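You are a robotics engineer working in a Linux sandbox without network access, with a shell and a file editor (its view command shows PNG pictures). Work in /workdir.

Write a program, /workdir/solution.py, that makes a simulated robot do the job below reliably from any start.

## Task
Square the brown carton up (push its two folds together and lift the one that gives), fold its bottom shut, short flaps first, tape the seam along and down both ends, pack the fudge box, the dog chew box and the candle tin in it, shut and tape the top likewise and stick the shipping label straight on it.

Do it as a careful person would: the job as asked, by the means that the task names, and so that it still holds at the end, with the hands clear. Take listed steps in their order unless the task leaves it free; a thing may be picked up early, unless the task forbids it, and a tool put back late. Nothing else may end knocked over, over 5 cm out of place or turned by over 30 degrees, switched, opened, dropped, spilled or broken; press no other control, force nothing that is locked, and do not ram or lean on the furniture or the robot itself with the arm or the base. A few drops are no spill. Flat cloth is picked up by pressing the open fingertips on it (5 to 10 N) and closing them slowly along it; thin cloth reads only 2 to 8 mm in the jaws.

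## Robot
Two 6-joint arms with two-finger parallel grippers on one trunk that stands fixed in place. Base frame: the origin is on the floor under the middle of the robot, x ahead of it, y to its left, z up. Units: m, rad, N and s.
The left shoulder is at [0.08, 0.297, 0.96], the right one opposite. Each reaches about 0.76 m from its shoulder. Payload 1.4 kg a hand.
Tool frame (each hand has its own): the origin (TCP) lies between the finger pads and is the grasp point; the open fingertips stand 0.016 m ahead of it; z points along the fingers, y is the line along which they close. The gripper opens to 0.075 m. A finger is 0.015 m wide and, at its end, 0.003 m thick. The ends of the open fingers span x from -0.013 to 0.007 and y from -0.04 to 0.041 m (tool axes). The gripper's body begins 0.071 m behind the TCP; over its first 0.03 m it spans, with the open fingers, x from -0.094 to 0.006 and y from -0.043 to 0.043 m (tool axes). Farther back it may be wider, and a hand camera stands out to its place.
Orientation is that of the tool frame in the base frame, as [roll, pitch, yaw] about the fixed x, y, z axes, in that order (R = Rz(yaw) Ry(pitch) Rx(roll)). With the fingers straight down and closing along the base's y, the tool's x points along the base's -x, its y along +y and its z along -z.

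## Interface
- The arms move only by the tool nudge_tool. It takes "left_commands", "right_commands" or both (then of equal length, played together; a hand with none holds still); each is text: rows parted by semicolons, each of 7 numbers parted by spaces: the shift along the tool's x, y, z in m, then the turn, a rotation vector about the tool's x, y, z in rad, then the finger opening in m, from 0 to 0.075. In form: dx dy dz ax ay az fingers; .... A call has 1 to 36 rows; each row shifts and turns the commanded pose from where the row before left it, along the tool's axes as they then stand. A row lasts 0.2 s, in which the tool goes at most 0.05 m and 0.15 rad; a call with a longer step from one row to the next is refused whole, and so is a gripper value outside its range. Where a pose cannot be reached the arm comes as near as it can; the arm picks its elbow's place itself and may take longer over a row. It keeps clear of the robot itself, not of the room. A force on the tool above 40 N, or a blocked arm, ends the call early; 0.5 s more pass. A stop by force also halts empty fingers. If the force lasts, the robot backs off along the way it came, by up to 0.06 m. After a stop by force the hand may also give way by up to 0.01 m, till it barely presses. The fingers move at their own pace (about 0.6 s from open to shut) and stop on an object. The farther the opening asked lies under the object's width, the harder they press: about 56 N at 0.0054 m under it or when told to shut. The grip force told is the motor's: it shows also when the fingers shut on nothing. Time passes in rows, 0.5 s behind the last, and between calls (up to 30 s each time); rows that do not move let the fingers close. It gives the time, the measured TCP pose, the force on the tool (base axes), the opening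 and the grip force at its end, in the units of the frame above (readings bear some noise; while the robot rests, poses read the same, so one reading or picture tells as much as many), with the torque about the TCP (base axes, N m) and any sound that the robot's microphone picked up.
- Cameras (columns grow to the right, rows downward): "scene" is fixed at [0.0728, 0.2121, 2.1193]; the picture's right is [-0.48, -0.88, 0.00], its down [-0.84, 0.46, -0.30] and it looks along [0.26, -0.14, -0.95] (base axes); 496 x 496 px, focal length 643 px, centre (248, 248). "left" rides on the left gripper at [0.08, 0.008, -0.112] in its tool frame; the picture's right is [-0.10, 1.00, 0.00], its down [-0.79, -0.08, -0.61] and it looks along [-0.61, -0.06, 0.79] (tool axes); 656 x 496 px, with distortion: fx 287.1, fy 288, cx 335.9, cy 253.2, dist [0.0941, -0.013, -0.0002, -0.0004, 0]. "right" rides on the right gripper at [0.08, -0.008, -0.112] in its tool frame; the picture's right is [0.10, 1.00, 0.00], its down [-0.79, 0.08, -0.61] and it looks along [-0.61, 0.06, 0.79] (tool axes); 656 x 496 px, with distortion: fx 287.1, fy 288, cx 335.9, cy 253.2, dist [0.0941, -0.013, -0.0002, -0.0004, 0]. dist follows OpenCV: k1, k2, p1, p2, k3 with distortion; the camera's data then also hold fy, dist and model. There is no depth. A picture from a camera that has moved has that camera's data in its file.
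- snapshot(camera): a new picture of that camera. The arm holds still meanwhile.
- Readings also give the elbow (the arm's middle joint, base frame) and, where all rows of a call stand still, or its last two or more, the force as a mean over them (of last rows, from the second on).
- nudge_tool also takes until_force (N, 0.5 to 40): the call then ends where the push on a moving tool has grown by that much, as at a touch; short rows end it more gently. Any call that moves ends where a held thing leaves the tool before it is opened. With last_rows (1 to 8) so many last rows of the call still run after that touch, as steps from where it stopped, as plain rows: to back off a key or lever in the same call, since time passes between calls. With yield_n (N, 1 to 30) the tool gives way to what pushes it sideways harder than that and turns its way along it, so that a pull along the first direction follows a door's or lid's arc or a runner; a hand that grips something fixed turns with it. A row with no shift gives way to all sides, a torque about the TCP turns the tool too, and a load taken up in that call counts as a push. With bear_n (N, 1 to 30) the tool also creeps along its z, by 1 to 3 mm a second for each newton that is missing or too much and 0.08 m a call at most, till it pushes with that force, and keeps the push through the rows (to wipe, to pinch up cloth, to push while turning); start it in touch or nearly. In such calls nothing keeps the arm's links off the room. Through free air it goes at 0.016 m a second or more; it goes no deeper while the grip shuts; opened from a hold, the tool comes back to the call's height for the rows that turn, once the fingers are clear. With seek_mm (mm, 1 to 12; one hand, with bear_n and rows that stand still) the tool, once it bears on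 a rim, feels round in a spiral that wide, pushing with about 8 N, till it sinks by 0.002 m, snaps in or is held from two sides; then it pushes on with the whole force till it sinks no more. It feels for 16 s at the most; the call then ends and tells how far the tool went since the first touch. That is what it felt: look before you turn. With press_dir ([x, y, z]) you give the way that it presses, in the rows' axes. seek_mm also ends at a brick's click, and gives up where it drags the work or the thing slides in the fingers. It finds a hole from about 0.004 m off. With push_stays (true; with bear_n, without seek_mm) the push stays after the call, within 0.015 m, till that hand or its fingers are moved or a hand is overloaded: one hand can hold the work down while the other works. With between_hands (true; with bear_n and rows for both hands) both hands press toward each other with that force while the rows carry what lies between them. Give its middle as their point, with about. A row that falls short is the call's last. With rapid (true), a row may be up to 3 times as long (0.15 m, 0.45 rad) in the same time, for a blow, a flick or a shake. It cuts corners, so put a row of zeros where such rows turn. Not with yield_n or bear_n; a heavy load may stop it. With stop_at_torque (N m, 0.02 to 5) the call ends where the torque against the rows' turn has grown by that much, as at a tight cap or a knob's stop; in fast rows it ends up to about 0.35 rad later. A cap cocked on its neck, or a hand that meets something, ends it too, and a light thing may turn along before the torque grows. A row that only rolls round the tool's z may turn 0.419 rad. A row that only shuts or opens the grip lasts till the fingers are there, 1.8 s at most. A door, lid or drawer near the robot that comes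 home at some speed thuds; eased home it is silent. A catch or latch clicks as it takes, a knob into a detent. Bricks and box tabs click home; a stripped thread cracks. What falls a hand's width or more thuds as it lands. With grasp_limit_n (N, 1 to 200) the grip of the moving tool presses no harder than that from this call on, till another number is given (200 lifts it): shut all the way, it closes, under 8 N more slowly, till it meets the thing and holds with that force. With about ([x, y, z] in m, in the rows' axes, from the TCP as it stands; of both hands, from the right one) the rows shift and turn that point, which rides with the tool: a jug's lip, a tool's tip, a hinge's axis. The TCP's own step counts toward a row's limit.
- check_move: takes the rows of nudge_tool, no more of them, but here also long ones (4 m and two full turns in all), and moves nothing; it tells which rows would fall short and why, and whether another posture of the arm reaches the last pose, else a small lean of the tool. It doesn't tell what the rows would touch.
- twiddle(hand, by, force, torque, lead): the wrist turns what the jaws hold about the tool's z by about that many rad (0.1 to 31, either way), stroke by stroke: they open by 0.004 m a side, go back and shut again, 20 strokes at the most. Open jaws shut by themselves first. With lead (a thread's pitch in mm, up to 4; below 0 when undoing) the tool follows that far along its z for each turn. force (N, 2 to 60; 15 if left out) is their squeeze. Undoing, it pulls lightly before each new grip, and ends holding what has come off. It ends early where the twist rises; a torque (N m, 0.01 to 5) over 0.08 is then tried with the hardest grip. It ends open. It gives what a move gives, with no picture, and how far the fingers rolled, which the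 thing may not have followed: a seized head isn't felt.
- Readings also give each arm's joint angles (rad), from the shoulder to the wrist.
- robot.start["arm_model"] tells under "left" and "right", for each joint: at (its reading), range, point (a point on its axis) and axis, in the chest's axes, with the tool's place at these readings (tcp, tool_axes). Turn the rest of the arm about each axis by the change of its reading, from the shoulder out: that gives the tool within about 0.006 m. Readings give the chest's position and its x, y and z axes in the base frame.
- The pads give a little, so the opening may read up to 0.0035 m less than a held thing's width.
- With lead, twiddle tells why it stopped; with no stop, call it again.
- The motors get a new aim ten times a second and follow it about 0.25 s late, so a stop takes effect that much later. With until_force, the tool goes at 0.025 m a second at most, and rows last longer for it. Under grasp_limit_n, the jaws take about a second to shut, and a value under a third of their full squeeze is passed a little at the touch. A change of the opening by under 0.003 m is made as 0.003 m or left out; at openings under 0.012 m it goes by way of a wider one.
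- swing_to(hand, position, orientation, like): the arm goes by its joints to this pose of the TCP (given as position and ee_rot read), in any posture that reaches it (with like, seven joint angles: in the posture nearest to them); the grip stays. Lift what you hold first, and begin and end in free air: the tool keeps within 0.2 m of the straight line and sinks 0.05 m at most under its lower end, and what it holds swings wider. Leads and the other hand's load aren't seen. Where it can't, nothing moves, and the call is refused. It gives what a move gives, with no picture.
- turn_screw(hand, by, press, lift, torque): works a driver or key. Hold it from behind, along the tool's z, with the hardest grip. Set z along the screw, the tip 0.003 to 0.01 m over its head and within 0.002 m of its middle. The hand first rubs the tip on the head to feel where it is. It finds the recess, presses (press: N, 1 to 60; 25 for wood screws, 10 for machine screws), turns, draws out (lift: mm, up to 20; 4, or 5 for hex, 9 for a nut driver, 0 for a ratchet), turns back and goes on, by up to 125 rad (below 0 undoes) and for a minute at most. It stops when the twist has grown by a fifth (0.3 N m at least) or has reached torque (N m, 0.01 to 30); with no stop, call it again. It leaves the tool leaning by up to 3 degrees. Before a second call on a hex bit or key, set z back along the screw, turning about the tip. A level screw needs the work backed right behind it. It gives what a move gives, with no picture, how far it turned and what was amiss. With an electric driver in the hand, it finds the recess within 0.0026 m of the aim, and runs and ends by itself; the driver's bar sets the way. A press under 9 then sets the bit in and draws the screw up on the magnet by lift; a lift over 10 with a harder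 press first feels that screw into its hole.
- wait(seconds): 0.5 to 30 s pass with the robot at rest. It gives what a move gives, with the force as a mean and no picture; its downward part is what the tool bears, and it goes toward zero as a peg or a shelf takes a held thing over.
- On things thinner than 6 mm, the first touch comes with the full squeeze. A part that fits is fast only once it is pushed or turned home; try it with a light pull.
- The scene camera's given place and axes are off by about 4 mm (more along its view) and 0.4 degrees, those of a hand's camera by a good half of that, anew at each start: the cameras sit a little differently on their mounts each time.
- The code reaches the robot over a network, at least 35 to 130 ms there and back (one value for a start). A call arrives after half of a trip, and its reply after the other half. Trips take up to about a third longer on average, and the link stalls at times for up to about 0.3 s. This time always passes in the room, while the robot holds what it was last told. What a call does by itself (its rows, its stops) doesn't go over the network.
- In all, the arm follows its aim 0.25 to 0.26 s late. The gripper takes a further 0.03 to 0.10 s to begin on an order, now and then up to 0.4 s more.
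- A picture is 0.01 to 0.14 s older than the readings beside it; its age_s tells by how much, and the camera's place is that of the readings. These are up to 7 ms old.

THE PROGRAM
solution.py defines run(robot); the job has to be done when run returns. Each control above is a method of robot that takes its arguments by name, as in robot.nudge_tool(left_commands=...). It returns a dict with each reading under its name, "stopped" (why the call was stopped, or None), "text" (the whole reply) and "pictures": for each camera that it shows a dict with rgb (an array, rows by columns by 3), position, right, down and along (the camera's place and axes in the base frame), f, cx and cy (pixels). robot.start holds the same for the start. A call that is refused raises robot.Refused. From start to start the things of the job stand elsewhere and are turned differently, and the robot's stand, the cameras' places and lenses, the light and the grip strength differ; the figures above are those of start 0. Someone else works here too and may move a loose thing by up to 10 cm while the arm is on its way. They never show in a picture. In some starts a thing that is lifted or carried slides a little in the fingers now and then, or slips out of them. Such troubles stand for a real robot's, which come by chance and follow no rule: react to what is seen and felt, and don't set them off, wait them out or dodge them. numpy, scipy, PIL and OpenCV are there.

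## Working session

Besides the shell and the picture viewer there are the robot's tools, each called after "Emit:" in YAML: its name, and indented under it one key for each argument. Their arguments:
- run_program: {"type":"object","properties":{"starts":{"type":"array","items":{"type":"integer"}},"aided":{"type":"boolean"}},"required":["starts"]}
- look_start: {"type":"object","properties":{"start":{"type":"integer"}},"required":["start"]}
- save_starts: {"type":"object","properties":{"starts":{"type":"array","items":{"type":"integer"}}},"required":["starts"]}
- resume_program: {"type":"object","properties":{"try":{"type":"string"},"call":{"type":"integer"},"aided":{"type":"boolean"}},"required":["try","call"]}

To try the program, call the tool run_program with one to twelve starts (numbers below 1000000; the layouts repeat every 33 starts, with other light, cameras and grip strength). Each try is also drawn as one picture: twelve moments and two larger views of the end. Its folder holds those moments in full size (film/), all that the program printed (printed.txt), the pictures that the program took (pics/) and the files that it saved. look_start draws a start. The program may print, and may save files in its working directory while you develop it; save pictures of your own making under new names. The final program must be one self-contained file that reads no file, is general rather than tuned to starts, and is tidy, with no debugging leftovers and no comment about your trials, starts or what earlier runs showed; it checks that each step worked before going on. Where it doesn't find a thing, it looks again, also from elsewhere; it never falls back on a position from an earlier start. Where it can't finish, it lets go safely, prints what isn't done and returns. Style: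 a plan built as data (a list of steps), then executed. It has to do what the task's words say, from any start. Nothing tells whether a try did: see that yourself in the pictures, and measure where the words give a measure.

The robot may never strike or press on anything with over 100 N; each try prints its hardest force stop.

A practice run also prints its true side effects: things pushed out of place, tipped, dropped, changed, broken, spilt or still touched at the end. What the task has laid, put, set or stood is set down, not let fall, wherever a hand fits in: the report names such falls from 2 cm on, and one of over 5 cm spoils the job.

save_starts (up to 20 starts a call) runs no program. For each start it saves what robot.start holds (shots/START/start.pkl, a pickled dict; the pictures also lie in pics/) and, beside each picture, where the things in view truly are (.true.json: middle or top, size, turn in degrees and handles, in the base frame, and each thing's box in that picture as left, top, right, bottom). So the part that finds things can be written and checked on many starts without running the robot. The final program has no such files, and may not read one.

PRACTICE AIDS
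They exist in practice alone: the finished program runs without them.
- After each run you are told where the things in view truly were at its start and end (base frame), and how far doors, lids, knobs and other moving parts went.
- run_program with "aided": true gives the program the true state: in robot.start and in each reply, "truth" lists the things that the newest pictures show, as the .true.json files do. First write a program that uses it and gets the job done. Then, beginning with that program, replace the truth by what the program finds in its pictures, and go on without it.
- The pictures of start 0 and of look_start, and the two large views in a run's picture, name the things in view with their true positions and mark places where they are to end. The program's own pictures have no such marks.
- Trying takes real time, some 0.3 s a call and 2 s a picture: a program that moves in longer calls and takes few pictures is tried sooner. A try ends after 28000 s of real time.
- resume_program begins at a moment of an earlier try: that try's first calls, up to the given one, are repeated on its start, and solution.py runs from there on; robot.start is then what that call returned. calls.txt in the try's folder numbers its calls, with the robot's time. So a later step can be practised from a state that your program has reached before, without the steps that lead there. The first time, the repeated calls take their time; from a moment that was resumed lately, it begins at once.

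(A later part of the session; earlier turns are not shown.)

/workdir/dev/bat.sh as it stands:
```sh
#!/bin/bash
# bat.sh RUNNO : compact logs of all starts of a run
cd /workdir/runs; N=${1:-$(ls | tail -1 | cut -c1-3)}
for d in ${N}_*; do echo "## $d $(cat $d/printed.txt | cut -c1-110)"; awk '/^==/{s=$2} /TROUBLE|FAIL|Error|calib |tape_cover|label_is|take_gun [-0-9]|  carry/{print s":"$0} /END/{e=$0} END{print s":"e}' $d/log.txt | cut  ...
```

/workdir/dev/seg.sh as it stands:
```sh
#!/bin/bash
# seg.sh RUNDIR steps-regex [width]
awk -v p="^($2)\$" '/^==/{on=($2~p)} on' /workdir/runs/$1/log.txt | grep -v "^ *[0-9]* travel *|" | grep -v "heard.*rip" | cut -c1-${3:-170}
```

Emit:
run_program:
  starts: [132,139,152,153,154,155,156,158,159,161,163,164]
  aided: true

```text
start 132: the program ran to its end; ended at 792 s after 406 calls; force stops 0; side effects: none; picture: runs/110_start132/film.png
truly, at the start (base frame, m): brown carton middle [0.474, 0.021, 0.75], turned -89.0 degrees; fudge box middle [0.33, 0.222, 0.766], turned 82.0 degrees; brown carton inside top [0.429, 0.021, 0.836], turned -89.0 degrees; dog chew box middle [0.449, 0.203, 0.768], turned -130.0 degrees; candle tin middle [0.331, -0.306, 0.768], turned 73.0 degrees; shipping label middle [0.591, 0.287, 0.823], turned -89.0 degrees; brown carton back bottom flap middle [0.382, -0.15, 0.76], turned to 0.0 degrees (shut 90.0, open 0.0); brown carton front bottom flap middle [0.38, 0.02, 0.75], turned to 0.0 degrees (shut 90.0, open 0.0); brown carton left bottom flap middle [0.384, 0.055, 0.757], turned to 0.0 degrees (shut 90.0, open 0.0); brown carton back wall middle [0.476, -0.149, 0.76], turned to 178.0 degrees (shut 90.0, open 0.0); brown carton left wall middle [0.474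, 0.056, 0.757], turned to 2.0 degrees (shut 90.0, open 0.0); grey packing board middle [0.5, -0.064, 0.744], turned -89.0 degrees; label feeder middle [0.617, 0.288, 0.785], turned -89.0 degrees; brown carton left top flap middle [0.564, 0.057, 0.757], turned to 0.0 degrees (shut 90.0, open 0.0); brown carton back top flap middle [0.57, -0.148, 0.76], turned to 0.0 degrees (shut 90.0, open 0.0); brown carton front top flap middle [0.568, 0.022, 0.75], turned to 0.0 degrees (shut 90.0, open 0.0)
truly, at the end (base frame, m): brown carton middle [0.489, -0.037, 0.8], turned -38.0 degrees; shipping label middle [0.462, -0.079, 0.853], turned -128.0 degrees; red tape gun middle [0.498, -0.445, 0.777], turned 12.0 degrees; brown carton back top flap middle [0.411, -0.142, 0.851], turned to 90.2 degrees (shut 90.0, open 0.0); brown carton back wall middle [0.384, -0.176, 0.8], turned to 91.0 degrees (shut 90.0, open 0.0); brown carton right top flap middle [0.498, -0.155, 0.847], turned to 89.9 degrees (shut 90.0, open 0.0)
truly, parts that move: brown carton back bottom flap turns from 90 (shut) to 0 (open) degrees: 0 at the start, -7.3 to 90.3 on the way, 90 at the end; brown carton front bottom flap turns from 90 (shut) to 0 (open) degrees: 0 at the start, -1.2 to 90.3 on the way, 90 at the end; brown carton left bottom flap turns from 90 (shut) to 0 (open) degrees: 0 at the start, 0 to 110.3 on the way, 89.7 at the end; brown carton back wall turns from 90 (shut) to 0 (open) degrees: 178 at the start, 48.6 to 178 on the way, 91 at the end; brown carton left wall turns from 90 (shut) to 0 (open) degrees: 2 at the start, 2 to 131.4 on the way, 89 at the end; brown carton left top flap turns from 90 (shut) to 0 (open) degrees: 0 at the start, 0 to 109.7 on the way, 89.9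 at the end; brown carton back top flap turns from 90 (shut) to 0 (open) degrees: 0 at the start, -0.6 to 90.3 on the way, 90.2 at the end; brown carton front top flap turns from 90 (shut) to 0 (open) degrees: 0 at the start, -1.6 to 90.3 on the way, 90.2 at the end
The carton is packed, taped and labelled.

start 139: the program ran to its end; ended at 943 s after 478 calls; force stops 0; side effects: none; picture: runs/110_start139/film.png
truly, at the start (base frame, m): brown carton middle [0.525, 0.045, 0.75], turned -90.0 degrees; fudge box middle [0.41, 0.29, 0.766], turned -86.0 degrees; brown carton inside top [0.48, 0.045, 0.836], turned -90.0 degrees; dog chew box middle [0.496, 0.324, 0.768], turned 79.0 degrees; candle tin middle [0.395, -0.283, 0.768], turned 96.0 degrees; shipping label middle [0.645, 0.31, 0.823], turned -90.0 degrees; brown carton back bottom flap middle [0.431, -0.125, 0.76], turned to 0.0 degrees (shut 90.0, open 0.0); brown carton front bottom flap middle [0.431, 0.045, 0.75], turned to 0.0 degrees (shut 90.0, open 0.0); brown carton right bottom flap middle [0.435, -0.16, 0.753], turned to -0.0 degrees (shut 90.0, open 0.0); brown carton left bottom flap middle [0.435, 0.08, 0.757], turned to 0.0 degrees (shut 90.0, open 0.0); brown carton back wall middle [0.525, -0.125, 0.76], turned to 178.0 degrees (shut 90.0, open 0.0); brown carton left wall middle [0.525, 0.08, 0.757], turned to 2.0 degrees (shut 90.0, open 0.0); grey packing board middle [0.55, -0.04, 0.744], turned -90.0 degrees; brown carton left top flap middle [0.615, 0.08, 0.757], turned to 0.0 degrees (shut 90.0, open 0.0); brown carton back top flap middle [0.619, -0.125, 0.76], turned to 0.0 degrees (shut 90.0, open 0.0); label feeder middle [0.671, 0.31, 0.785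], turned -90.0 degrees
truly, at the end (base frame, m): brown carton middle [0.509, -0.038, 0.8], turned -38.0 degrees; shipping label middle [0.484, -0.081, 0.853], turned -128.0 degrees; brown carton back wall middle [0.408, -0.18, 0.8], turned to 92.3 degrees (shut 90.0, open 0.0); brown carton back top flap middle [0.435, -0.146, 0.851], turned to 90.1 degrees (shut 90.0, open 0.0); red tape gun middle [0.539, -0.418, 0.777], turned 10.0 degrees; brown carton right top flap middle [0.52, -0.158, 0.847], turned to 89.9 degrees (shut 90.0, open 0.0)
truly, parts that move: brown carton back bottom flap turns from 90 (shut) to 0 (open) degrees: 0 at the start, -7.5 to 90.3 on the way, 90 at the end; brown carton front bottom flap turns from 90 (shut) to 0 (open) degrees: 0 at the start, 0 to 90.3 on the way, 90 at the end; brown carton right bottom flap turns from 90 (shut) to 0 (open) degrees: -0 at the start, -0 to 116.9 on the way, 89.7 at the end; brown carton left bottom flap turns from 90 (shut) to 0 (open) degrees: 0 at the start, 0 to 114.6 on the way, 89.7 at the end; brown carton back wall turns from 90 (shut) to 0 (open) degrees: 178 at the start, 48 to 178 on the way, 92.3 at the end; brown carton left wall turns from 90 (shut) to 0 (open) degrees: 2 at the start, 2 to 132 on the way, 87.7 at the end; brown carton left top flap turns from 90 (shut) to 0 (open) degrees: 0 at the start, 0 to 110.6 on the way, 89.9 at the end; brown carton back top flap turns from 90 (shut) to 0 (open) degrees: 0 at the start, -1.4 to 90.3 on the way, 90.1 at the end
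The carton is packed, taped and labelled.

start 152: the program ran to its end; ended at 799 s after 408 calls; force stops 0; side effects: none; picture: runs/110_start152/film.png
truly, at the start (base frame, m): brown carton middle [0.425, -0.055, 0.75], turned -90.0 degrees; fudge box middle [0.279, 0.237, 0.766], turned -89.0 degrees; brown carton inside top [0.38, -0.055, 0.836], turned -90.0 degrees; dog chew box middle [0.433, 0.219, 0.768], turned -70.0 degrees; candle tin middle [0.315, -0.405, 0.768], turned -90.0 degrees; shipping label middle [0.545, 0.21, 0.823], turned -90.0 degrees; brown carton back bottom flap middle [0.331, -0.225, 0.76], turned to 0.0 degrees (shut 90.0, open 0.0); brown carton front bottom flap middle [0.331, -0.055, 0.75], turned to 0.0 degrees (shut 90.0, open 0.0); brown carton left bottom flap middle [0.335, -0.02, 0.757], turned to 0.0 degrees (shut 90.0, open 0.0); brown carton back wall middle [0.425, -0.225, 0.76], turned to 178.0 degrees (shut 90.0, open 0.0); brown carton left wall middle [0.425, -0.02, 0.757], turned to 2.0 degrees (shut 90.0, open 0.0); grey packing board middle [0.45, -0.14, 0.744], turned -90.0 degrees; brown carton back top flap middle [0.519, -0.225, 0.76], turned to 0.0 degrees (shut 90.0, open 0.0); brown carton front top flap middle [0.519, -0.055, 0.75], turned to 0.0 degrees (shut 90.0, open 0.0); brown carton left top flap middle [0.515, -0.02, 0.757], turned to 0.0 degrees (shut 90.0, open 0.0); label feeder middle [0.571, 0.21, 0.785], turned -90.0 degrees
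truly, at the end (base frame, m): brown carton middle [0.478, -0.038, 0.8], turned -39.0 degrees; shipping label middle [0.452, -0.081, 0.853], turned -129.0 degrees; red tape gun middle [0.44, -0.522, 0.777], turned 10.0 degrees; brown carton back top flap middle [0.398, -0.142, 0.851], turned to 90.1 degrees (shut 90.0, open 0.0); brown carton back wall middle [0.37, -0.175, 0.8], turned to 91.1 degrees (shut 90.0, open 0.0); brown carton right top flap middle [0.485, -0.157, 0.847], turned to 89.9 degrees (shut 90.0, open 0.0)
truly, parts that move: brown carton back bottom flap turns from 90 (shut) to 0 (open) degrees: 0 at the start, -6.7 to 90.3 on the way, 90 at the end; brown carton front bottom flap turns from 90 (shut) to 0 (open) degrees: 0 at the start, -2.2 to 90.3 on the way, 90 at the end; brown carton left bottom flap turns from 90 (shut) to 0 (open) degrees: 0 at the start, 0 to 112.2 on the way, 89.7 at the end; brown carton back wall turns from 90 (shut) to 0 (open) degrees: 178 at the start, 49 to 178 on the way, 91.1 at the end; brown carton left wall turns from 90 (shut) to 0 (open) degrees: 2 at the start, 2 to 131 on the way, 88.9 at the end; brown carton back top flap turns from 90 (shut) to 0 (open) degrees: 0 at the start, -1.5 to 90.3 on the way, 90.1 at the end; brown carton front top flap turns from 90 (shut) to 0 (open) degrees: 0 at the start, -4 to 90.3 on the way, 90.2 at the end; brown carton left top flap turns from 90 (shut) to 0 (open) degrees: 0 at the start, 0 to 109.9 on the way, 89.9 at the end
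The carton is packed, taped and labelled.

start 153: the program ran to its end; ended at 803 s after 408 calls; force stops 0; side effects: none; picture: runs/110_start153/film.png
truly, at the start (base frame, m): brown carton middle [0.475, -0.105, 0.75], turned -90.0 degrees; fudge box middle [0.351, 0.077, 0.766], turned 150.0 degrees; brown carton inside top [0.43, -0.105, 0.836], turned -90.0 degrees; dog chew box middle [0.49, 0.164, 0.768], turned 31.0 degrees; candle tin middle [0.333, -0.428, 0.768], turned 86.0 degrees; shipping label middle [0.595, 0.16, 0.823], turned -90.0 degrees; brown carton back bottom flap middle [0.381, -0.275, 0.76], turned to 0.0 degrees (shut 90.0, open 0.0); brown carton front bottom flap middle [0.381, -0.105, 0.75], turned to 0.0 degrees (shut 90.0, open 0.0); brown carton left bottom flap middle [0.385, -0.07, 0.757], turned to 0.0 degrees (shut 90.0, open 0.0); brown carton back wall middle [0.475, -0.275, 0.76], turned to 178.0 degrees (shut 90.0, open 0.0); grey packing board middle [0.5, -0.19, 0.744], turned -90.0 degrees; brown carton left wall middle [0.475, -0.07, 0.757], turned to 2.0 degrees (shut 90.0, open 0.0); brown carton back top flap middle [0.569, -0.275, 0.76], turned to 0.0 degrees (shut 90.0, open 0.0); brown carton front top flap middle [0.569, -0.105, 0.75], turned to 0.0 degrees (shut 90.0, open 0.0); brown carton left top flap middle [0.565, -0.07, 0.757], turned to 0.0 degrees (shut 90.0, open 0.0); red tape gun middle [0.489, -0.566, 0.777], turned 10.0 degrees
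truly, at the end (base frame, m): brown carton middle [0.488, -0.035, 0.8], turned -37.0 degrees; shipping label middle [0.461, -0.074, 0.853], turned -127.0 degrees; brown carton back top flap middle [0.411, -0.141, 0.851], turned to 90.1 degrees (shut 90.0, open 0.0); brown carton back wall middle [0.385, -0.175, 0.8], turned to 91.0 degrees (shut 90.0, open 0.0); red tape gun middle [0.49, -0.568, 0.777], turned 11.0 degrees; brown carton right top flap middle [0.499, -0.153, 0.847], turned to 89.9 degrees (shut 90.0, open 0.0)
truly, parts that move: brown carton back bottom flap turns from 90 (shut) to 0 (open) degrees: 0 at the start, -7.3 to 90.3 on the way, 90 at the end; brown carton front bottom flap turns from 90 (shut) to 0 (open) degrees: 0 at the start, -2.5 to 90.3 on the way, 90 at the end; brown carton left bottom flap turns from 90 (shut) to 0 (open) degrees: 0 at the start, 0 to 112.5 on the way, 89.7 at the end; brown carton back wall turns from 90 (shut) to 0 (open) degrees: 178 at the start, 49.1 to 178 on the way, 91 at the end; brown carton left wall turns from 90 (shut) to 0 (open) degrees: 2 at the start, 2 to 130.9 on the way, 89 at the end; brown carton back top flap turns from 90 (shut) to 0 (open) degrees: 0 at the start, -0.8 to 90.3 on the way, 90.1 at the end; brown carton front top flap turns from 90 (shut) to 0 (open) degrees: 0 at the start, -3.7 to 90.3 on the way, 90.2 at the end; brown carton left top flap turns from 90 (shut) to 0 (open) degrees: 0 at the start, 0 to 110.9 on the way, 89.9 at the end
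The carton is packed, taped and labelled.

start 154: the program ran to its end; ended at 812 s after 400 calls; force stops 0; side effects: none; picture: runs/110_start154/film.png
truly, at the start (base frame, m): brown carton middle [0.479, -0.063, 0.75], turned -89.0 degrees; fudge box middle [0.351, 0.204, 0.766], turned -103.0 degrees; brown carton inside top [0.434, -0.064, 0.836], turned -89.0 degrees; dog chew box middle [0.49, 0.152, 0.768], turned -177.0 degrees; candle tin middle [0.376, -0.416, 0.768], turned -89.0 degrees; shipping label middle [0.593, 0.204, 0.823], turned -89.0 degrees; brown carton front bottom flap middle [0.385, -0.065, 0.75], turned to 0.0 degrees (shut 90.0, open 0.0); brown carton left bottom flap middle [0.388, -0.03, 0.757], turned to 0.0 degrees (shut 90.0, open 0.0); brown carton back bottom flap middle [0.389, -0.235, 0.76], turned to 0.0 degrees (shut 90.0, open 0.0); brown carton left wall middle [0.478, -0.028, 0.757], turned to 2.0 degrees (shut 90.0, open 0.0); brown carton back wall middle [0.482, -0.233, 0.76], turned to 178.0 degrees (shut 90.0, open 0.0); grey packing board middle [0.506, -0.148, 0.744], turned -89.0 degrees; brown carton left top flap middle [0.568, -0.026, 0.757], turned to 0.0 degrees (shut 90.0, open 0.0); brown carton front top flap middle [0.572, -0.061, 0.75], turned to 0.0 degrees (shut 90.0, open 0.0); brown carton back top flap middle [0.576, -0.231, 0.76], turned to 0.0 degrees (shut 90.0, open 0.0)
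truly, at the end (base frame, m): brown carton middle [0.487, -0.036, 0.8], turned -37.0 degrees; shipping label middle [0.461, -0.08, 0.853], turned -127.0 degrees; brown carton back top flap middle [0.413, -0.144, 0.851], turned to 90.2 degrees (shut 90.0, open 0.0); brown carton back wall middle [0.387, -0.178, 0.8], turned to 92.2 degrees (shut 90.0, open 0.0); red tape gun middle [0.505, -0.528, 0.777], turned 11.0 degrees; brown carton right top flap middle [0.499, -0.156, 0.847], turned to 89.9 degrees (shut 90.0, open 0.0)
truly, parts that move: brown carton front bottom flap turns from 90 (shut) to 0 (open) degrees: 0 at the start, -2.4 to 90.3 on the way, 90 at the end; brown carton left bottom flap turns from 90 (shut) to 0 (open) degrees: 0 at the start, 0 to 113.7 on the way, 89.7 at the end; brown carton back bottom flap turns from 90 (shut) to 0 (open) degrees: 0 at the start, -7.3 to 90.3 on the way, 90 at the end; brown carton left wall turns from 90 (shut) to 0 (open) degrees: 2 at the start, 2 to 130 on the way, 87.8 at the end; brown carton back wall turns from 90 (shut) to 0 (open) degrees: 178 at the start, 50 to 178 on the way, 92.2 at the end; brown carton left top flap turns from 90 (shut) to 0 (open) degrees: 0 at the start, 0 to 113.1 on the way, 89.9 at the end; brown carton front top flap turns from 90 (shut) to 0 (open) degrees: 0 at the start, -1.5 to 90.3 on the way, 90.2 at the end; brown carton back top flap turns from 90 (shut) to 0 (open) degrees: 0 at the start, -1.3 to 90.3 on the way, 90.2 at the end
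The carton is packed, taped and labelled.

start 155: the program ran to its end; ended at 1038 s after 514 calls; force stops 0; side effects: none; picture: runs/110_start155/film.png
truly, at the start (base frame, m): brown carton middle [0.475, 0.095, 0.75], turned -90.0 degrees; fudge box middle [0.36, 0.34, 0.766], turned -86.0 degrees; brown carton inside top [0.43, 0.095, 0.836], turned -90.0 degrees; dog chew box middle [0.488, 0.359, 0.768], turned -172.0 degrees; candle tin middle [0.364, -0.226, 0.768], turned -4.0 degrees; shipping label middle [0.595, 0.36, 0.823], turned -90.0 degrees; brown carton back bottom flap middle [0.381, -0.075, 0.76], turned to 0.0 degrees (shut 90.0, open 0.0); brown carton left bottom flap middle [0.385, 0.13, 0.757], turned to 0.0 degrees (shut 90.0, open 0.0); brown carton front bottom flap middle [0.381, 0.095, 0.75], turned to 0.0 degrees (shut 90.0, open 0.0); brown carton left wall middle [0.475, 0.13, 0.757], turned to 2.0 degrees (shut 90.0, open 0.0); brown carton back wall middle [0.475, -0.075, 0.76], turned to 178.0 degrees (shut 90.0, open 0.0); grey packing board middle [0.5, 0.01, 0.744], turned -90.0 degrees; brown carton left top flap middle [0.565, 0.13, 0.757], turned to 0.0 degrees (shut 90.0, open 0.0); brown carton back top flap middle [0.569, -0.075, 0.76], turned to 0.0 degrees (shut 90.0, open 0.0); brown carton front top flap middle [0.569, 0.095, 0.75], turned to 0.0 degrees (shut 90.0, open 0.0); label feeder middle [0.621, 0.36, 0.785], turned -90.0 degrees
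truly, at the end (base frame, m): brown carton middle [0.475, -0.037, 0.8], turned -36.0 degrees; shipping label middle [0.452, -0.075, 0.853], turned -127.0 degrees; red tape gun middle [0.489, -0.37, 0.777], turned 10.0 degrees; brown carton back top flap middle [0.4, -0.143, 0.851], turned to 90.2 degrees (shut 90.0, open 0.0); brown carton back wall middle [0.375, -0.178, 0.8], turned to 90.9 degrees (shut 90.0, open 0.0); brown carton right top flap middle [0.488, -0.154, 0.847], turned to 89.9 degrees (shut 90.0, open 0.0)
truly, parts that move: brown carton back bottom flap turns from 90 (shut) to 0 (open) degrees: 0 at the start, -7.7 to 90.3 on the way, 90 at the end; brown carton left bottom flap turns from 90 (shut) to 0 (open) degrees: 0 at the start, 0 to 112.3 on the way, 89.7 at the end; brown carton front bottom flap turns from 90 (shut) to 0 (open) degrees: 0 at the start, -0.8 to 90.3 on the way, 90 at the end; brown carton left wall turns from 90 (shut) to 0 (open) degrees: 2 at the start, 2 to 132.8 on the way, 89.1 at the end; brown carton back wall turns from 90 (shut) to 0 (open) degrees: 178 at the start, 47.2 to 178 on the way, 90.9 at the end; brown carton left top flap turns from 90 (shut) to 0 (open) degrees: 0 at the start, 0 to 109.7 on the way, 89.9 at the end; brown carton back top flap turns from 90 (shut) to 0 (open) degrees: 0 at the start, -1.1 to 90.3 on the way, 90.2 at the end; brown carton front top flap turns from 90 (shut) to 0 (open) degrees: 0 at the start, -4.5 to 90.3 on the way, 90.2 at the end
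The carton is packed, taped and labelled.

start 156: the program ran to its end; ended at 527 s after 273 calls; force stops 0; side effects: none; picture: runs/110_start156/film.png
truly, at the start (base frame, m): brown carton middle [0.526, 0.042, 0.75], turned -95.0 degrees; fudge box middle [0.302, 0.251, 0.766], turned -171.0 degrees; brown carton inside top [0.482, 0.045, 0.836], turned -95.0 degrees; dog chew box middle [0.432, 0.309, 0.768], turned -156.0 degrees; candle tin middle [0.285, 0.007, 0.768], turned 33.0 degrees; shipping label middle [0.542, 0.311, 0.823], turned -89.0 degrees; brown carton back bottom flap middle [0.418, -0.12, 0.76], turned to 0.0 degrees (shut 90.0, open 0.0); brown carton front bottom flap middle [0.433, 0.05, 0.75], turned to 0.0 degrees (shut 90.0, open 0.0); grey packing board middle [0.453, -0.041, 0.744], turned -89.0 degrees; brown carton right bottom flap middle [0.419, -0.155, 0.753], turned to -0.0 degrees (shut 90.0, open 0.0); brown carton left bottom flap middle [0.44, 0.084, 0.757], turned to 0.0 degrees (shut 90.0, open 0.0); label feeder middle [0.568, 0.311, 0.785], turned -89.0 degrees; brown carton back wall middle [0.512, -0.128, 0.76], turned to 178.0 degrees (shut 90.0, open 0.0); brown carton left wall middle [0.529, 0.077, 0.757], turned to 2.0 degrees (shut 90.0, open 0.0); brown carton back top flap middle [0.605, -0.136, 0.76], turned to 0.0 degrees (shut 90.0, open 0.0); brown carton front top flap middle [0.62, 0.034, 0.75], turned to 0.0 degrees (shut 90.0, open 0.0)
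truly, at the end (base frame, m): brown carton middle [0.493, -0.053, 0.8], turned -86.0 degrees; fudge box middle [0.302, 0.251, 0.766], turned -171.0 degrees; brown carton inside top [0.407, -0.059, 0.756], turned -86.0 degrees; dog chew box middle [0.433, 0.309, 0.768], turned -156.0 degrees; candle tin middle [0.323, -0.337, 0.768], turned 33.0 degrees; shipping label middle [0.543, 0.311, 0.823], turned -89.0 degrees; brown carton left top flap middle [0.399, 0.059, 0.89], turned to 0.0 degrees (shut 90.0, open 0.0); brown carton right top flap middle [0.415, -0.184, 0.89], turned to -0.0 degrees (shut 90.0, open 0.0); brown carton back top flap middle [0.321, -0.071, 0.894], turned to 0.4 degrees (shut 90.0, open 0.0); brown carton left wall middle [0.399, 0.059, 0.8], turned to 87.7 degrees (shut 90.0, open 0.0); brown carton right wall middle [0.415, -0.184, 0.8], turned to 87.7 degrees (shut 90.0, open 0.0); brown carton front top flap middle [0.493, -0.053, 0.894], turned to 0.4 degrees (shut 90.0, open 0.0); red tape gun middle [0.467, -0.398, 0.777], turned 53.0 degrees; brown carton back wall middle [0.321, -0.071, 0.8], turned to 92.3 degrees (shut 90.0, open 0.0); brown carton left bottom flap middle [0.403, 0.016, 0.754], turned to 89.9 degrees (shut 90.0, open 0.0); brown carton right bottom flap middle [0.411, -0.141, 0.754], turned to 89.9 degrees (shut 90.0, open 0.0)
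truly, parts that move: brown carton back bottom flap turns from 90 (shut) to 0 (open) degrees: 0 at the start, -7.8 to 90.3 on the way, 90.2 at the end; brown carton front bottom flap turns from 90 (shut) to 0 (open) degrees: 0 at the start, 0 to 90.3 on the way, 90.2 at the end; brown carton right bottom flap turns from 90 (shut) to 0 (open) degrees: -0 at the start, -0 to 115.4 on the way, 89.9 at the end; brown carton left bottom flap turns from 90 (shut) to 0 (open) degrees: 0 at the start, 0 to 110.7 on the way, 89.9 at the end; brown carton back wall turns from 90 (shut) to 0 (open) degrees: 178 at the start, 45 to 178 on the way, 92.3 at the end; brown carton left wall turns from 90 (shut) to 0 (open) degrees: 2 at the start, 2 to 135 on the way, 87.7 at the end; brown carton back top flap turns from 90 (shut) to 0 (open) degrees: 0 at the start, 0 to 5.3 on the way, 0.4 at the end; brown carton front top flap turns from 90 (shut) to 0 (open) degrees: 0 at the start, -4.4 to 0.7 on the way, 0.4 at the end
Stopped, since a move was cut short: row 7 (row 7: the arm would meet the robot's body; short by 0.01 m and 0.0 rad). Not done: pack the fudge box; pack the dog chew box; pack the candle tin; fold the short top flaps; fold the long top flaps; press them flat; turn the carton for taping; tape the top; put the tape gun back; peel the label off; lay it on the carton; press it on; clear the hands.

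start 158: the program ran to its end; ended at 914 s after 461 calls; force stops 0; side effects: none; picture: runs/110_start158/film.png
truly, at the start (base frame, m): brown carton middle [0.47, -0.002, 0.75], turned -91.0 degrees; fudge box middle [0.313, 0.286, 0.766], turned 90.0 degrees; brown carton inside top [0.425, -0.001, 0.836], turned -91.0 degrees; dog chew box middle [0.408, 0.218, 0.768], turned 75.0 degrees; candle tin middle [0.316, -0.361, 0.768], turned -89.0 degrees; shipping label middle [0.537, 0.257, 0.823], turned -89.0 degrees; brown carton left bottom flap middle [0.381, 0.035, 0.757], turned to 0.0 degrees (shut 90.0, open 0.0); brown carton front bottom flap middle [0.376, 0.0, 0.75], turned to 0.0 degrees (shut 90.0, open 0.0); brown carton back bottom flap middle [0.373, -0.17, 0.76], turned to 0.0 degrees (shut 90.0, open 0.0); brown carton left wall middle [0.471, 0.033, 0.757], turned to 2.0 degrees (shut 90.0, open 0.0); grey packing board middle [0.447, -0.094, 0.744], turned -89.0 degrees; brown carton back wall middle [0.467, -0.172, 0.76], turned to 178.0 degrees (shut 90.0, open 0.0); label feeder middle [0.563, 0.258, 0.785], turned -89.0 degrees; brown carton left top flap middle [0.561, 0.032, 0.757], turned to 0.0 degrees (shut 90.0, open 0.0); brown carton front top flap middle [0.564, -0.003, 0.75], turned to 0.0 degrees (shut 90.0, open 0.0); brown carton back top flap middle [0.561, -0.173, 0.76], turned to 0.0 degrees (shut 90.0, open 0.0)
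truly, at the end (base frame, m): brown carton middle [0.486, -0.042, 0.8], turned -39.0 degrees; shipping label middle [0.461, -0.086, 0.853], turned -129.0 degrees; red tape gun middle [0.443, -0.474, 0.777], turned 11.0 degrees; brown carton back top flap middle [0.41, -0.148, 0.851], turned to 90.2 degrees (shut 90.0, open 0.0); brown carton back wall middle [0.383, -0.181, 0.8], turned to 92.2 degrees (shut 90.0, open 0.0); brown carton right top flap middle [0.495, -0.162, 0.847], turned to 89.9 degrees (shut 90.0, open 0.0); label feeder middle [0.565, 0.258, 0.785], turned -89.0 degrees
truly, parts that move: brown carton left bottom flap turns from 90 (shut) to 0 (open) degrees: 0 at the start, 0 to 111.7 on the way, 89.7 at the end; brown carton front bottom flap turns from 90 (shut) to 0 (open) degrees: 0 at the start, -2.4 to 90.3 on the way, 90 at the end; brown carton back bottom flap turns from 90 (shut) to 0 (open) degrees: 0 at the start, -7 to 90.3 on the way, 90 at the end; brown carton left wall turns from 90 (shut) to 0 (open) degrees: 2 at the start, 2 to 130.9 on the way, 87.8 at the end; brown carton back wall turns from 90 (shut) to 0 (open) degrees: 178 at the start, 49.1 to 178 on the way, 92.2 at the end; brown carton left top flap turns from 90 (shut) to 0 (open) degrees: 0 at the start, 0 to 111.2 on the way, 89.9 at the end; brown carton front top flap turns from 90 (shut) to 0 (open) degrees: 0 at the start, -1.5 to 90.3 on the way, 90.2 at the end; brown carton back top flap turns from 90 (shut) to 0 (open) degrees: 0 at the start, -1.1 to 90.3 on the way, 90.2 at the end
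The carton is packed, taped and labelled.

start 159: the program ran to its end; ended at 845 s after 405 calls; force stops 0; side effects: none; picture: runs/110_start159/film.png
truly, at the start (base frame, m): brown carton middle [0.427, -0.087, 0.75], turned -89.0 degrees; fudge box middle [0.309, 0.157, 0.766], turned -85.0 degrees; brown carton inside top [0.382, -0.088, 0.836], turned -89.0 degrees; dog chew box middle [0.411, 0.106, 0.768], turned 87.0 degrees; candle tin middle [0.32, -0.438, 0.768], turned -89.0 degrees; shipping label middle [0.544, 0.179, 0.823], turned -89.0 degrees; brown carton back bottom flap middle [0.335, -0.258, 0.76], turned to 0.0 degrees (shut 90.0, open 0.0); brown carton back wall middle [0.428, -0.257, 0.76], turned to 178.0 degrees (shut 90.0, open 0.0); brown carton front bottom flap middle [0.333, -0.088, 0.75], turned to 0.0 degrees (shut 90.0, open 0.0); brown carton left bottom flap middle [0.336, -0.053, 0.757], turned to 0.0 degrees (shut 90.0, open 0.0); grey packing board middle [0.453, -0.172, 0.744], turned -89.0 degrees; brown carton left wall middle [0.426, -0.052, 0.757], turned to 2.0 degrees (shut 90.0, open 0.0); brown carton back top flap middle [0.522, -0.256, 0.76], turned to 0.0 degrees (shut 90.0, open 0.0); brown carton front top flap middle [0.521, -0.086, 0.75], turned to 0.0 degrees (shut 90.0, open 0.0); label feeder middle [0.57, 0.179, 0.785], turned -89.0 degrees; brown carton left top flap middle [0.516, -0.051, 0.757], turned to 0.0 degrees (shut 90.0, open 0.0)
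truly, at the end (base frame, m): brown carton middle [0.485, -0.041, 0.8], turned -38.0 degrees; shipping label middle [0.458, -0.081, 0.853], turned -128.0 degrees; red tape gun middle [0.448, -0.553, 0.777], turned 11.0 degrees; brown carton back top flap middle [0.406, -0.145, 0.851], turned to 90.1 degrees (shut 90.0, open 0.0); brown carton back wall middle [0.38, -0.18, 0.8], turned to 90.7 degrees (shut 90.0, open 0.0); brown carton right top flap middle [0.494, -0.159, 0.847], turned to 89.9 degrees (shut 90.0, open 0.0)
truly, parts that move: brown carton back bottom flap turns from 90 (shut) to 0 (open) degrees: 0 at the start, -6.3 to 90.3 on the way, 90 at the end; brown carton back wall turns from 90 (shut) to 0 (open) degrees: 178 at the start, 49 to 178 on the way, 90.7 at the end; brown carton front bottom flap turns from 90 (shut) to 0 (open) degrees: 0 at the start, -1.8 to 90.3 on the way, 90 at the end; brown carton left bottom flap turns from 90 (shut) to 0 (open) degrees: 0 at the start, 0 to 113.7 on the way, 89.7 at the end; brown carton left wall turns from 90 (shut) to 0 (open) degrees: 2 at the start, 2 to 131 on the way, 89.3 at the end; brown carton back top flap turns from 90 (shut) to 0 (open) degrees: 0 at the start, -1.5 to 90.3 on the way, 90.1 at the end; brown carton front top flap turns from 90 (shut) to 0 (open) degrees: 0 at the start, -2.5 to 90.3 on the way, 90.2 at the end; brown carton left top flap turns from 90 (shut) to 0 (open) degrees: 0 at the start, 0 to 111.9 on the way, 89.9 at the end
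The carton is packed, taped and labelled.

start 161: the program ran to its end; ended at 818 s after 413 calls; force stops 0; side effects: none; picture: runs/110_start161/film.png
truly, at the start (base frame, m): brown carton middle [0.428, 0.06, 0.75], turned -89.0 degrees; fudge box middle [0.295, 0.209, 0.766], turned 3.0 degrees; brown carton inside top [0.384, 0.059, 0.836], turned -89.0 degrees; dog chew box middle [0.402, 0.304, 0.768], turned -91.0 degrees; candle tin middle [0.327, -0.293, 0.768], turned -89.0 degrees; shipping label middle [0.541, 0.328, 0.823], turned -89.0 degrees; red tape gun middle [0.454, -0.401, 0.777], turned 11.0 degrees; label feeder middle [0.567, 0.329, 0.785], turned -89.0 degrees; brown carton left bottom flap middle [0.338, 0.093, 0.757], turned to 0.0 degrees (shut 90.0, open 0.0); brown carton left wall middle [0.427, 0.095, 0.757], turned to 2.0 degrees (shut 90.0, open 0.0); brown carton front bottom flap middle [0.335, 0.057, 0.75], turned to 0.0 degrees (shut 90.0, open 0.0); brown carton left top flap middle [0.517, 0.097, 0.757], turned to 0.0 degrees (shut 90.0, open 0.0); brown carton right bottom flap middle [0.344, -0.147, 0.753], turned to -0.0 degrees (shut 90.0, open 0.0); brown carton back bottom flap middle [0.339, -0.112, 0.76], turned to 0.0 degrees (shut 90.0, open 0.0); brown carton right wall middle [0.434, -0.145, 0.753], turned to 2.0 degrees (shut 90.0, open 0.0); brown carton front top flap middle [0.522, 0.062, 0.75], turned to 0.0 degrees (shut 90.0, open 0.0)
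truly, at the end (base frame, m): brown carton middle [0.484, -0.034, 0.8], turned -37.0 degrees; shipping label middle [0.456, -0.074, 0.853], turned -128.0 degrees; red tape gun middle [0.456, -0.398, 0.777], turned 11.0 degrees; brown carton back top flap middle [0.407, -0.14, 0.851], turned to 90.1 degrees (shut 90.0, open 0.0); brown carton back wall middle [0.381, -0.174, 0.8], turned to 91.0 degrees (shut 90.0, open 0.0); brown carton right top flap middle [0.494, -0.152, 0.847], turned to 89.9 degrees (shut 90.0, open 0.0); label feeder middle [0.568, 0.328, 0.785], turned -89.0 degrees; brown carton right wall middle [0.529, -0.178, 0.8], turned to 89.0 degrees (shut 90.0, open 0.0); brown carton left top flap middle [0.37, -0.056, 0.847], turned to 89.9 degrees (shut 90.0, open 0.0)
truly, parts that move: brown carton left bottom flap turns from 90 (shut) to 0 (open) degrees: 0 at the start, 0 to 112.6 on the way, 89.7 at the end; brown carton left wall turns from 90 (shut) to 0 (open) degrees: 2 at the start, 2 to 132.6 on the way, 89 at the end; brown carton front bottom flap turns from 90 (shut) to 0 (open) degrees: 0 at the start, 0 to 90.3 on the way, 90 at the end; brown carton left top flap turns from 90 (shut) to 0 (open) degrees: 0 at the start, 0 to 109.4 on the way, 89.9 at the end; brown carton right bottom flap turns from 90 (shut) to 0 (open) degrees: -0 at the start, -0 to 114.7 on the way, 89.7 at the end; brown carton back bottom flap turns from 90 (shut) to 0 (open) degrees: 0 at the start, -8 to 90.3 on the way, 90 at the end; brown carton right wall turns from 90 (shut) to 0 (open) degrees: 2 at the start, 2 to 132.6 on the way, 89 at the end; brown carton front top flap turns from 90 (shut) to 0 (open) degrees: 0 at the start, -1.6 to 90.3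 on the way, 90.2 at the end
The carton is packed, taped and labelled.

start 163: the program ran to its end; ended at 900 s after 447 calls; force stops 0; side effects: none; picture: runs/110_start163/film.png
truly, at the start (base frame, m): brown carton middle [0.387, -0.117, 0.75], turned -3.0 degrees; fudge box middle [0.278, 0.158, 0.766], turned 84.0 degrees; brown carton inside top [0.384, -0.162, 0.836], turned -3.0 degrees; dog chew box middle [0.41, 0.121, 0.768], turned -179.0 degrees; candle tin middle [0.316, -0.434, 0.768], turned -89.0 degrees; shipping label middle [0.541, 0.183, 0.823], turned -89.0 degrees; brown carton left bottom flap middle [0.347, -0.205, 0.757], turned to 0.0 degrees (shut 90.0, open 0.0); brown carton front bottom flap middle [0.382, -0.211, 0.75], turned to 0.0 degrees (shut 90.0, open 0.0); brown carton left wall middle [0.352, -0.115, 0.757], turned to 2.0 degrees (shut 90.0, open 0.0); grey packing board middle [0.449, -0.168, 0.744], turned -89.0 degrees; brown carton left top flap middle [0.357, -0.025, 0.757], turned to 0.0 degrees (shut 90.0, open 0.0); brown carton front top flap middle [0.392, -0.023, 0.75], turned to 0.0 degrees (shut 90.0, open 0.0); brown carton back bottom flap middle [0.551, -0.221, 0.76], turned to 0.0 degrees (shut 90.0, open 0.0); brown carton back wall middle [0.557, -0.127, 0.76], turned to 178.0 degrees (shut 90.0, open 0.0); brown carton back top flap middle [0.562, -0.033, 0.76], turned to 0.0 degrees (shut 90.0, open 0.0); brown carton right top flap middle [0.597, -0.039, 0.753], turned to -0.0 degrees (shut 90.0, open 0.0)
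truly, at the end (base frame, m): brown carton middle [0.482, -0.034, 0.8], turned -36.0 degrees; shipping label middle [0.456, -0.077, 0.853], turned -126.0 degrees; red tape gun middle [0.44, -0.545, 0.777], turned 11.0 degrees; brown carton back top flap middle [0.407, -0.141, 0.851], turned to 90.1 degrees (shut 90.0, open 0.0); brown carton back wall middle [0.381, -0.176, 0.8], turned to 91.0 degrees (shut 90.0, open 0.0); brown carton right top flap middle [0.495, -0.152, 0.847], turned to 89.9 degrees (shut 90.0, open 0.0); brown carton left top flap middle [0.368, -0.058, 0.847], turned to 89.9 degrees (shut 90.0, open 0.0)
truly, parts that move: brown carton left bottom flap turns from 90 (shut) to 0 (open) degrees: 0 at the start, 0 to 111.5 on the way, 89.7 at the end; brown carton front bottom flap turns from 90 (shut) to 0 (open) degrees: 0 at the start, 0 to 90.3 on the way, 90 at the end; brown carton left wall turns from 90 (shut) to 0 (open) degrees: 2 at the start, 2 to 133.2 on the way, 89 at the end; brown carton left top flap turns from 90 (shut) to 0 (open) degrees: 0 at the start, 0 to 111 on the way, 89.9 at the end; brown carton front top flap turns from 90 (shut) to 0 (open) degrees: 0 at the start, -8.4 to 90.3 on the way, 90.2 at the end; brown carton back bottom flap turns from 90 (shut) to 0 (open) degrees: 0 at the start, -8.1 to 90.3 on the way, 90 at the end; brown carton back wall turns from 90 (shut) to 0 (open) degrees: 178 at the start, 46.8 to 178 on the way, 91 at the end; brown carton back top flap turns from 90 (shut) to 0 (open) degrees: 0 at the start, -1.4 to 90.3 on the way, 90.1 at the end
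The carton is packed, taped and labelled.

start 164: the program ran to its end; ended at 801 s after 397 calls; force stops 0; side effects: none; picture: runs/110_start164/film.png
truly, at the start (base frame, m): brown carton middle [0.521, 0.044, 0.75], turned -90.0 degrees; fudge box middle [0.392, 0.317, 0.766], turned -87.0 degrees; brown carton inside top [0.476, 0.044, 0.836], turned -90.0 degrees; dog chew box middle [0.535, 0.284, 0.768], turned -64.0 degrees; candle tin middle [0.412, -0.306, 0.768], turned -90.0 degrees; shipping label middle [0.64, 0.309, 0.823], turned -90.0 degrees; brown carton back bottom flap middle [0.428, -0.126, 0.76], turned to 0.0 degrees (shut 90.0, open 0.0); brown carton right bottom flap middle [0.432, -0.161, 0.753], turned to -0.0 degrees (shut 90.0, open 0.0); brown carton front bottom flap middle [0.427, 0.044, 0.75], turned to 0.0 degrees (shut 90.0, open 0.0); brown carton left bottom flap middle [0.431, 0.079, 0.757], turned to 0.0 degrees (shut 90.0, open 0.0); brown carton back wall middle [0.522, -0.126, 0.76], turned to 178.0 degrees (shut 90.0, open 0.0); brown carton left wall middle [0.521, 0.079, 0.757], turned to 2.0 degrees (shut 90.0, open 0.0); grey packing board middle [0.546, -0.041, 0.744], turned -90.0 degrees; brown carton left top flap middle [0.611, 0.079, 0.757], turned to 0.0 degrees (shut 90.0, open 0.0); brown carton back top flap middle [0.615, -0.126, 0.76], turned to 0.0 degrees (shut 90.0, open 0.0); label feeder middle [0.666, 0.309, 0.785], turned -90.0 degrees
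truly, at the end (base frame, m): brown carton middle [0.507, -0.039, 0.8], turned -38.0 degrees; shipping label middle [0.478, -0.081, 0.853], turned -128.0 degrees; brown carton back wall middle [0.405, -0.18, 0.8], turned to 92.2 degrees (shut 90.0, open 0.0); brown carton back top flap middle [0.431, -0.146, 0.851], turned to 90.2 degrees (shut 90.0, open 0.0); red tape gun middle [0.539, -0.418, 0.777], turned 11.0 degrees; brown carton right top flap middle [0.517, -0.159, 0.847], turned to 89.9 degrees (shut 90.0, open 0.0)
truly, parts that move: brown carton back bottom flap turns from 90 (shut) to 0 (open) degrees: 0 at the start, -7.4 to 90.3 on the way, 90 at the end; brown carton right bottom flap turns from 90 (shut) to 0 (open) degrees: -0 at the start, -0 to 114.4 on the way, 89.7 at the end; brown carton front bottom flap turns from 90 (shut) to 0 (open) degrees: 0 at the start, -1.8 to 90.3 on the way, 90 at the end; brown carton left bottom flap turns from 90 (shut) to 0 (open) degrees: 0 at the start, 0 to 115.7 on the way, 89.7 at the end; brown carton back wall turns from 90 (shut) to 0 (open) degrees: 178 at the start, 48.7 to 178 on the way, 92.2 at the end; brown carton left wall turns from 90 (shut) to 0 (open) degrees: 2 at the start, 2 to 131.3 on the way, 87.8 at the end; brown carton left top flap turns from 90 (shut) to 0 (open) degrees: 0 at the start, -0.2 to 111.8 on the way, 89.9 at the end; brown carton back top flap turns from 90 (shut) to 0 (open) degrees: 0 at the start, -1.2 to 90.3 on the way, 90.2 at the end
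The carton is packed, taped and labelled.
```

```bash
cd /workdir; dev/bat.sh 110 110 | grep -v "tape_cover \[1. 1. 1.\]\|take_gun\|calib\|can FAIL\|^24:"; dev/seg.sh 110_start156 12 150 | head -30
```

```text
## 110_start132 The carton is packed, taped and labelled.
1:  carry dog chew box 427,296,20
9:  carry tape gun 474,-444,49
20:  carry tape gun 486,-445,10
23:  label_is_straight True 450,-77,142 s1.00
## 110_start139 The carton is packed, taped and labelled.
1:  carry fudge box 404,343,94
1:  carry candle tin 401,-317,0
9:  carry tape gun 521,-418,54
16:  TROUBLE the near flap jams
16:  TROUBLE the near flap jams
16:  TROUBLE the near flap jams
20:  carry tape gun 534,-419,10
23:  label_is_straight True 474,-77,142 s1.00
## 110_start152 The carton is packed, taped and labelled.
1:  #6 dog FAIL 515,130,111 s0.00 d44721.4 err 152,-27,4
1:  carry dog chew box 435,239,139
9:  carry tape gun 436,-521,38
20:  carry tape gun 448,-522,10
23:  label_is_straight True 453,-81,141 s1.00
## 110_start153 The carton is packed, taped and labelled.
1:  carry fudge box 352,170,90
1:  carry dog chew box 472,170,1
9:  carry tape gun 475,-570,36
20:  carry tape gun 486,-570,10
23:  label_is_straight True 450,-73,143 s1.00
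## 110_start154 The carton is packed, taped and labelled.
1:  carry dog chew box 469,210,5
9:  carry tape gun 484,-529,40
20:  carry tape gun 498,-531,11
23:  label_is_straight True 450,-80,143 s1.00
## 110_start155 The carton is packed, taped and labelled.
1:  carry fudge box 366,392,94
1:  carry candle tin 364,-308,0
9:  carry tape gun 503,-389,57
9:  tape_cover [1.   1.   0.75]
9:  tape_cover [1.   1.   0.75]
9:  TROUBLE the tape does not run along the seam and down both ends
9:  TROUBLE a move was cut short: stopped in row 8 (right hand): the held thing left the tool; the commanded p
9:  tape_cover [1.   1.   0.75]
9:  tape_cover [1.   1.   0.75]
20:  carry tape gun 492,-368,10
23:  label_is_straight True 454,-72,143 s1.00
## 110_start156 Stopped, since a move was cut short: row 7 (row 7: the arm would meet the robot's body; short by 0.01 m and 0.
1:  carry candle tin 319,-341,0
9:  carry tape gun 460,-399,54
12:  TROUBLE a move was cut short: row 7 (row 7: the arm would meet the robot's body; short by 0.006 m and 0.0
12:  TROUBLE a move was cut short: row 7 (row 7: the arm would meet the robot's body; short by 0.007 m and 0.0
12:  TROUBLE a move was cut short: row 7 (row 7: the arm would meet the robot's body; short by 0.007 m and 0.0
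12:  TROUBLE a move was cut short: row 7 (row 7: the arm would meet the robot's body; short by 0.01 m and 0.0 
12:   273 END t527 cpu3
## 110_start158 The carton is packed, taped and labelled.
1:  carry dog chew box 396,271,75
1:  carry candle tin 309,-391,0
9:  carry tape gun 430,-468,43
16:  TROUBLE the near flap jams
16:  TROUBLE the near flap jams
20:  carry tape gun 437,-470,11
23:  label_is_straight True 453,-78,142 s1.00
## 110_start159 The carton is packed, taped and labelled.
1:  carry dog chew box 406,212,87
9:  carry tape gun 435,-548,35
20:  carry tape gun 447,-548,10
23:  label_is_straight True 453,-75,142 s1.00
## 110_start161 The carton is packed, taped and labelled.
1:  carry fudge box 302,328,-86
1:  carry dog chew box 402,350,149
9:  carry tape gun 463,-408,53
20:  carry tape gun 450,-406,371
23:  label_is_straight True 451,-71,142 s1.00
## 110_start163 The carton is packed, taped and labelled.
1:  carry dog chew box 398,149,2
1:  carry candle tin 309,-472,0
2:  TROUBLE a move was cut short: stopped in row 1 (right hand): the arm was blocked (hand on something outsid
9:  carry tape gun 431,-550,35
20:  carry tape gun 434,-551,11
23:  label_is_straight True 447,-75,145 s1.00
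## 110_start164 The carton is packed, taped and labelled.
9:  carry tape gun 524,-418,54
20:  carry tape gun 535,-418,10
23:  label_is_straight True 473,-77,142 s1.00
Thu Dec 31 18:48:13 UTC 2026
== 12 pack the fudge box
  #29 fud 301,256,9 s0.94 d0.4 err -1,5,0
  TROUBLE a move was cut short: row 7 (row 7: the arm would meet the robot's body; short by 0.006 m and 0.0 rad)
   225 pick |l e0,0,0 w70 z772
   226 let_go |l e-1,0,-1 w75 z771 |r e0,1,0 w75 z1067
   227 let_go |l e-3,1,-4 w75 z845 |r e2,0,-2 w75 z1142
  #30 carton 405,-64,3,93,1,2,4,-2 s0.63 d0.4 err -5,-10,-1,1,1,1,4,-2
  #31 fud 301,257,9 s0.96 d0.2 err -1,6,0
  TROUBLE a move was cut short: row 7 (row 7: the arm would meet the robot's body; short by 0.007 m and 0.0 rad)
   238 pick |l e0,0,0 w70 z772
   239 let_go |l e-1,1,-1 w75 z771 |r e0,0,0 w75 z1065
   240 let_go |l e-2,3,-4 w75 z846 |r e1,0,-1 w75 z1141
  #32 carton 405,-65,3,93,0,1,4,-1 s0.57 d0.5 err -5,-10,-1,1,0,1,4,-2
  #33 fud 301,257,9 s0.96 d0.2 err -1,5,0
  TROUBLE a move was cut short: row 7 (row 7: the arm would meet the robot's body; short by 0.007 m and 0.0 rad)
   251 pick |l e0,0,0 w70 z772
   252 let_go |l e0,1,-1 w75 z771 |r e0,0,0 w75 z1066
   253 let_go |l e-2,0,-3 w75 z847 |r e4,1,-2 w75 z1141
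  #34 carton 404,-65,3,93,0,1,3,-2 s0.62 d0.4 err -6,-10,-2,1,0,1,3,-2
  #35 fud 300,257,9 s0.98 d0.2 err -1,6,0
  TROUBLE a move was cut short: row 7 (row 7: the arm would meet the robot's body; short by 0.01 m and 0.0 rad)
   264 pick |l e0,0,0 w70 z774
   265 let_go |l e0,0,0 w75 z774 |r e1,0,0 w75 z1063
   266 let_go |l e-2,1,-3 w75 z848 |r e2,-1,-1 w75 z1139
  #36 carton 405,-65,3,93,0,1,3,-1 s0.60 d0.5 err -5,-10,-1,1,0,1,3,-2
   273 END t527 cpu3
```

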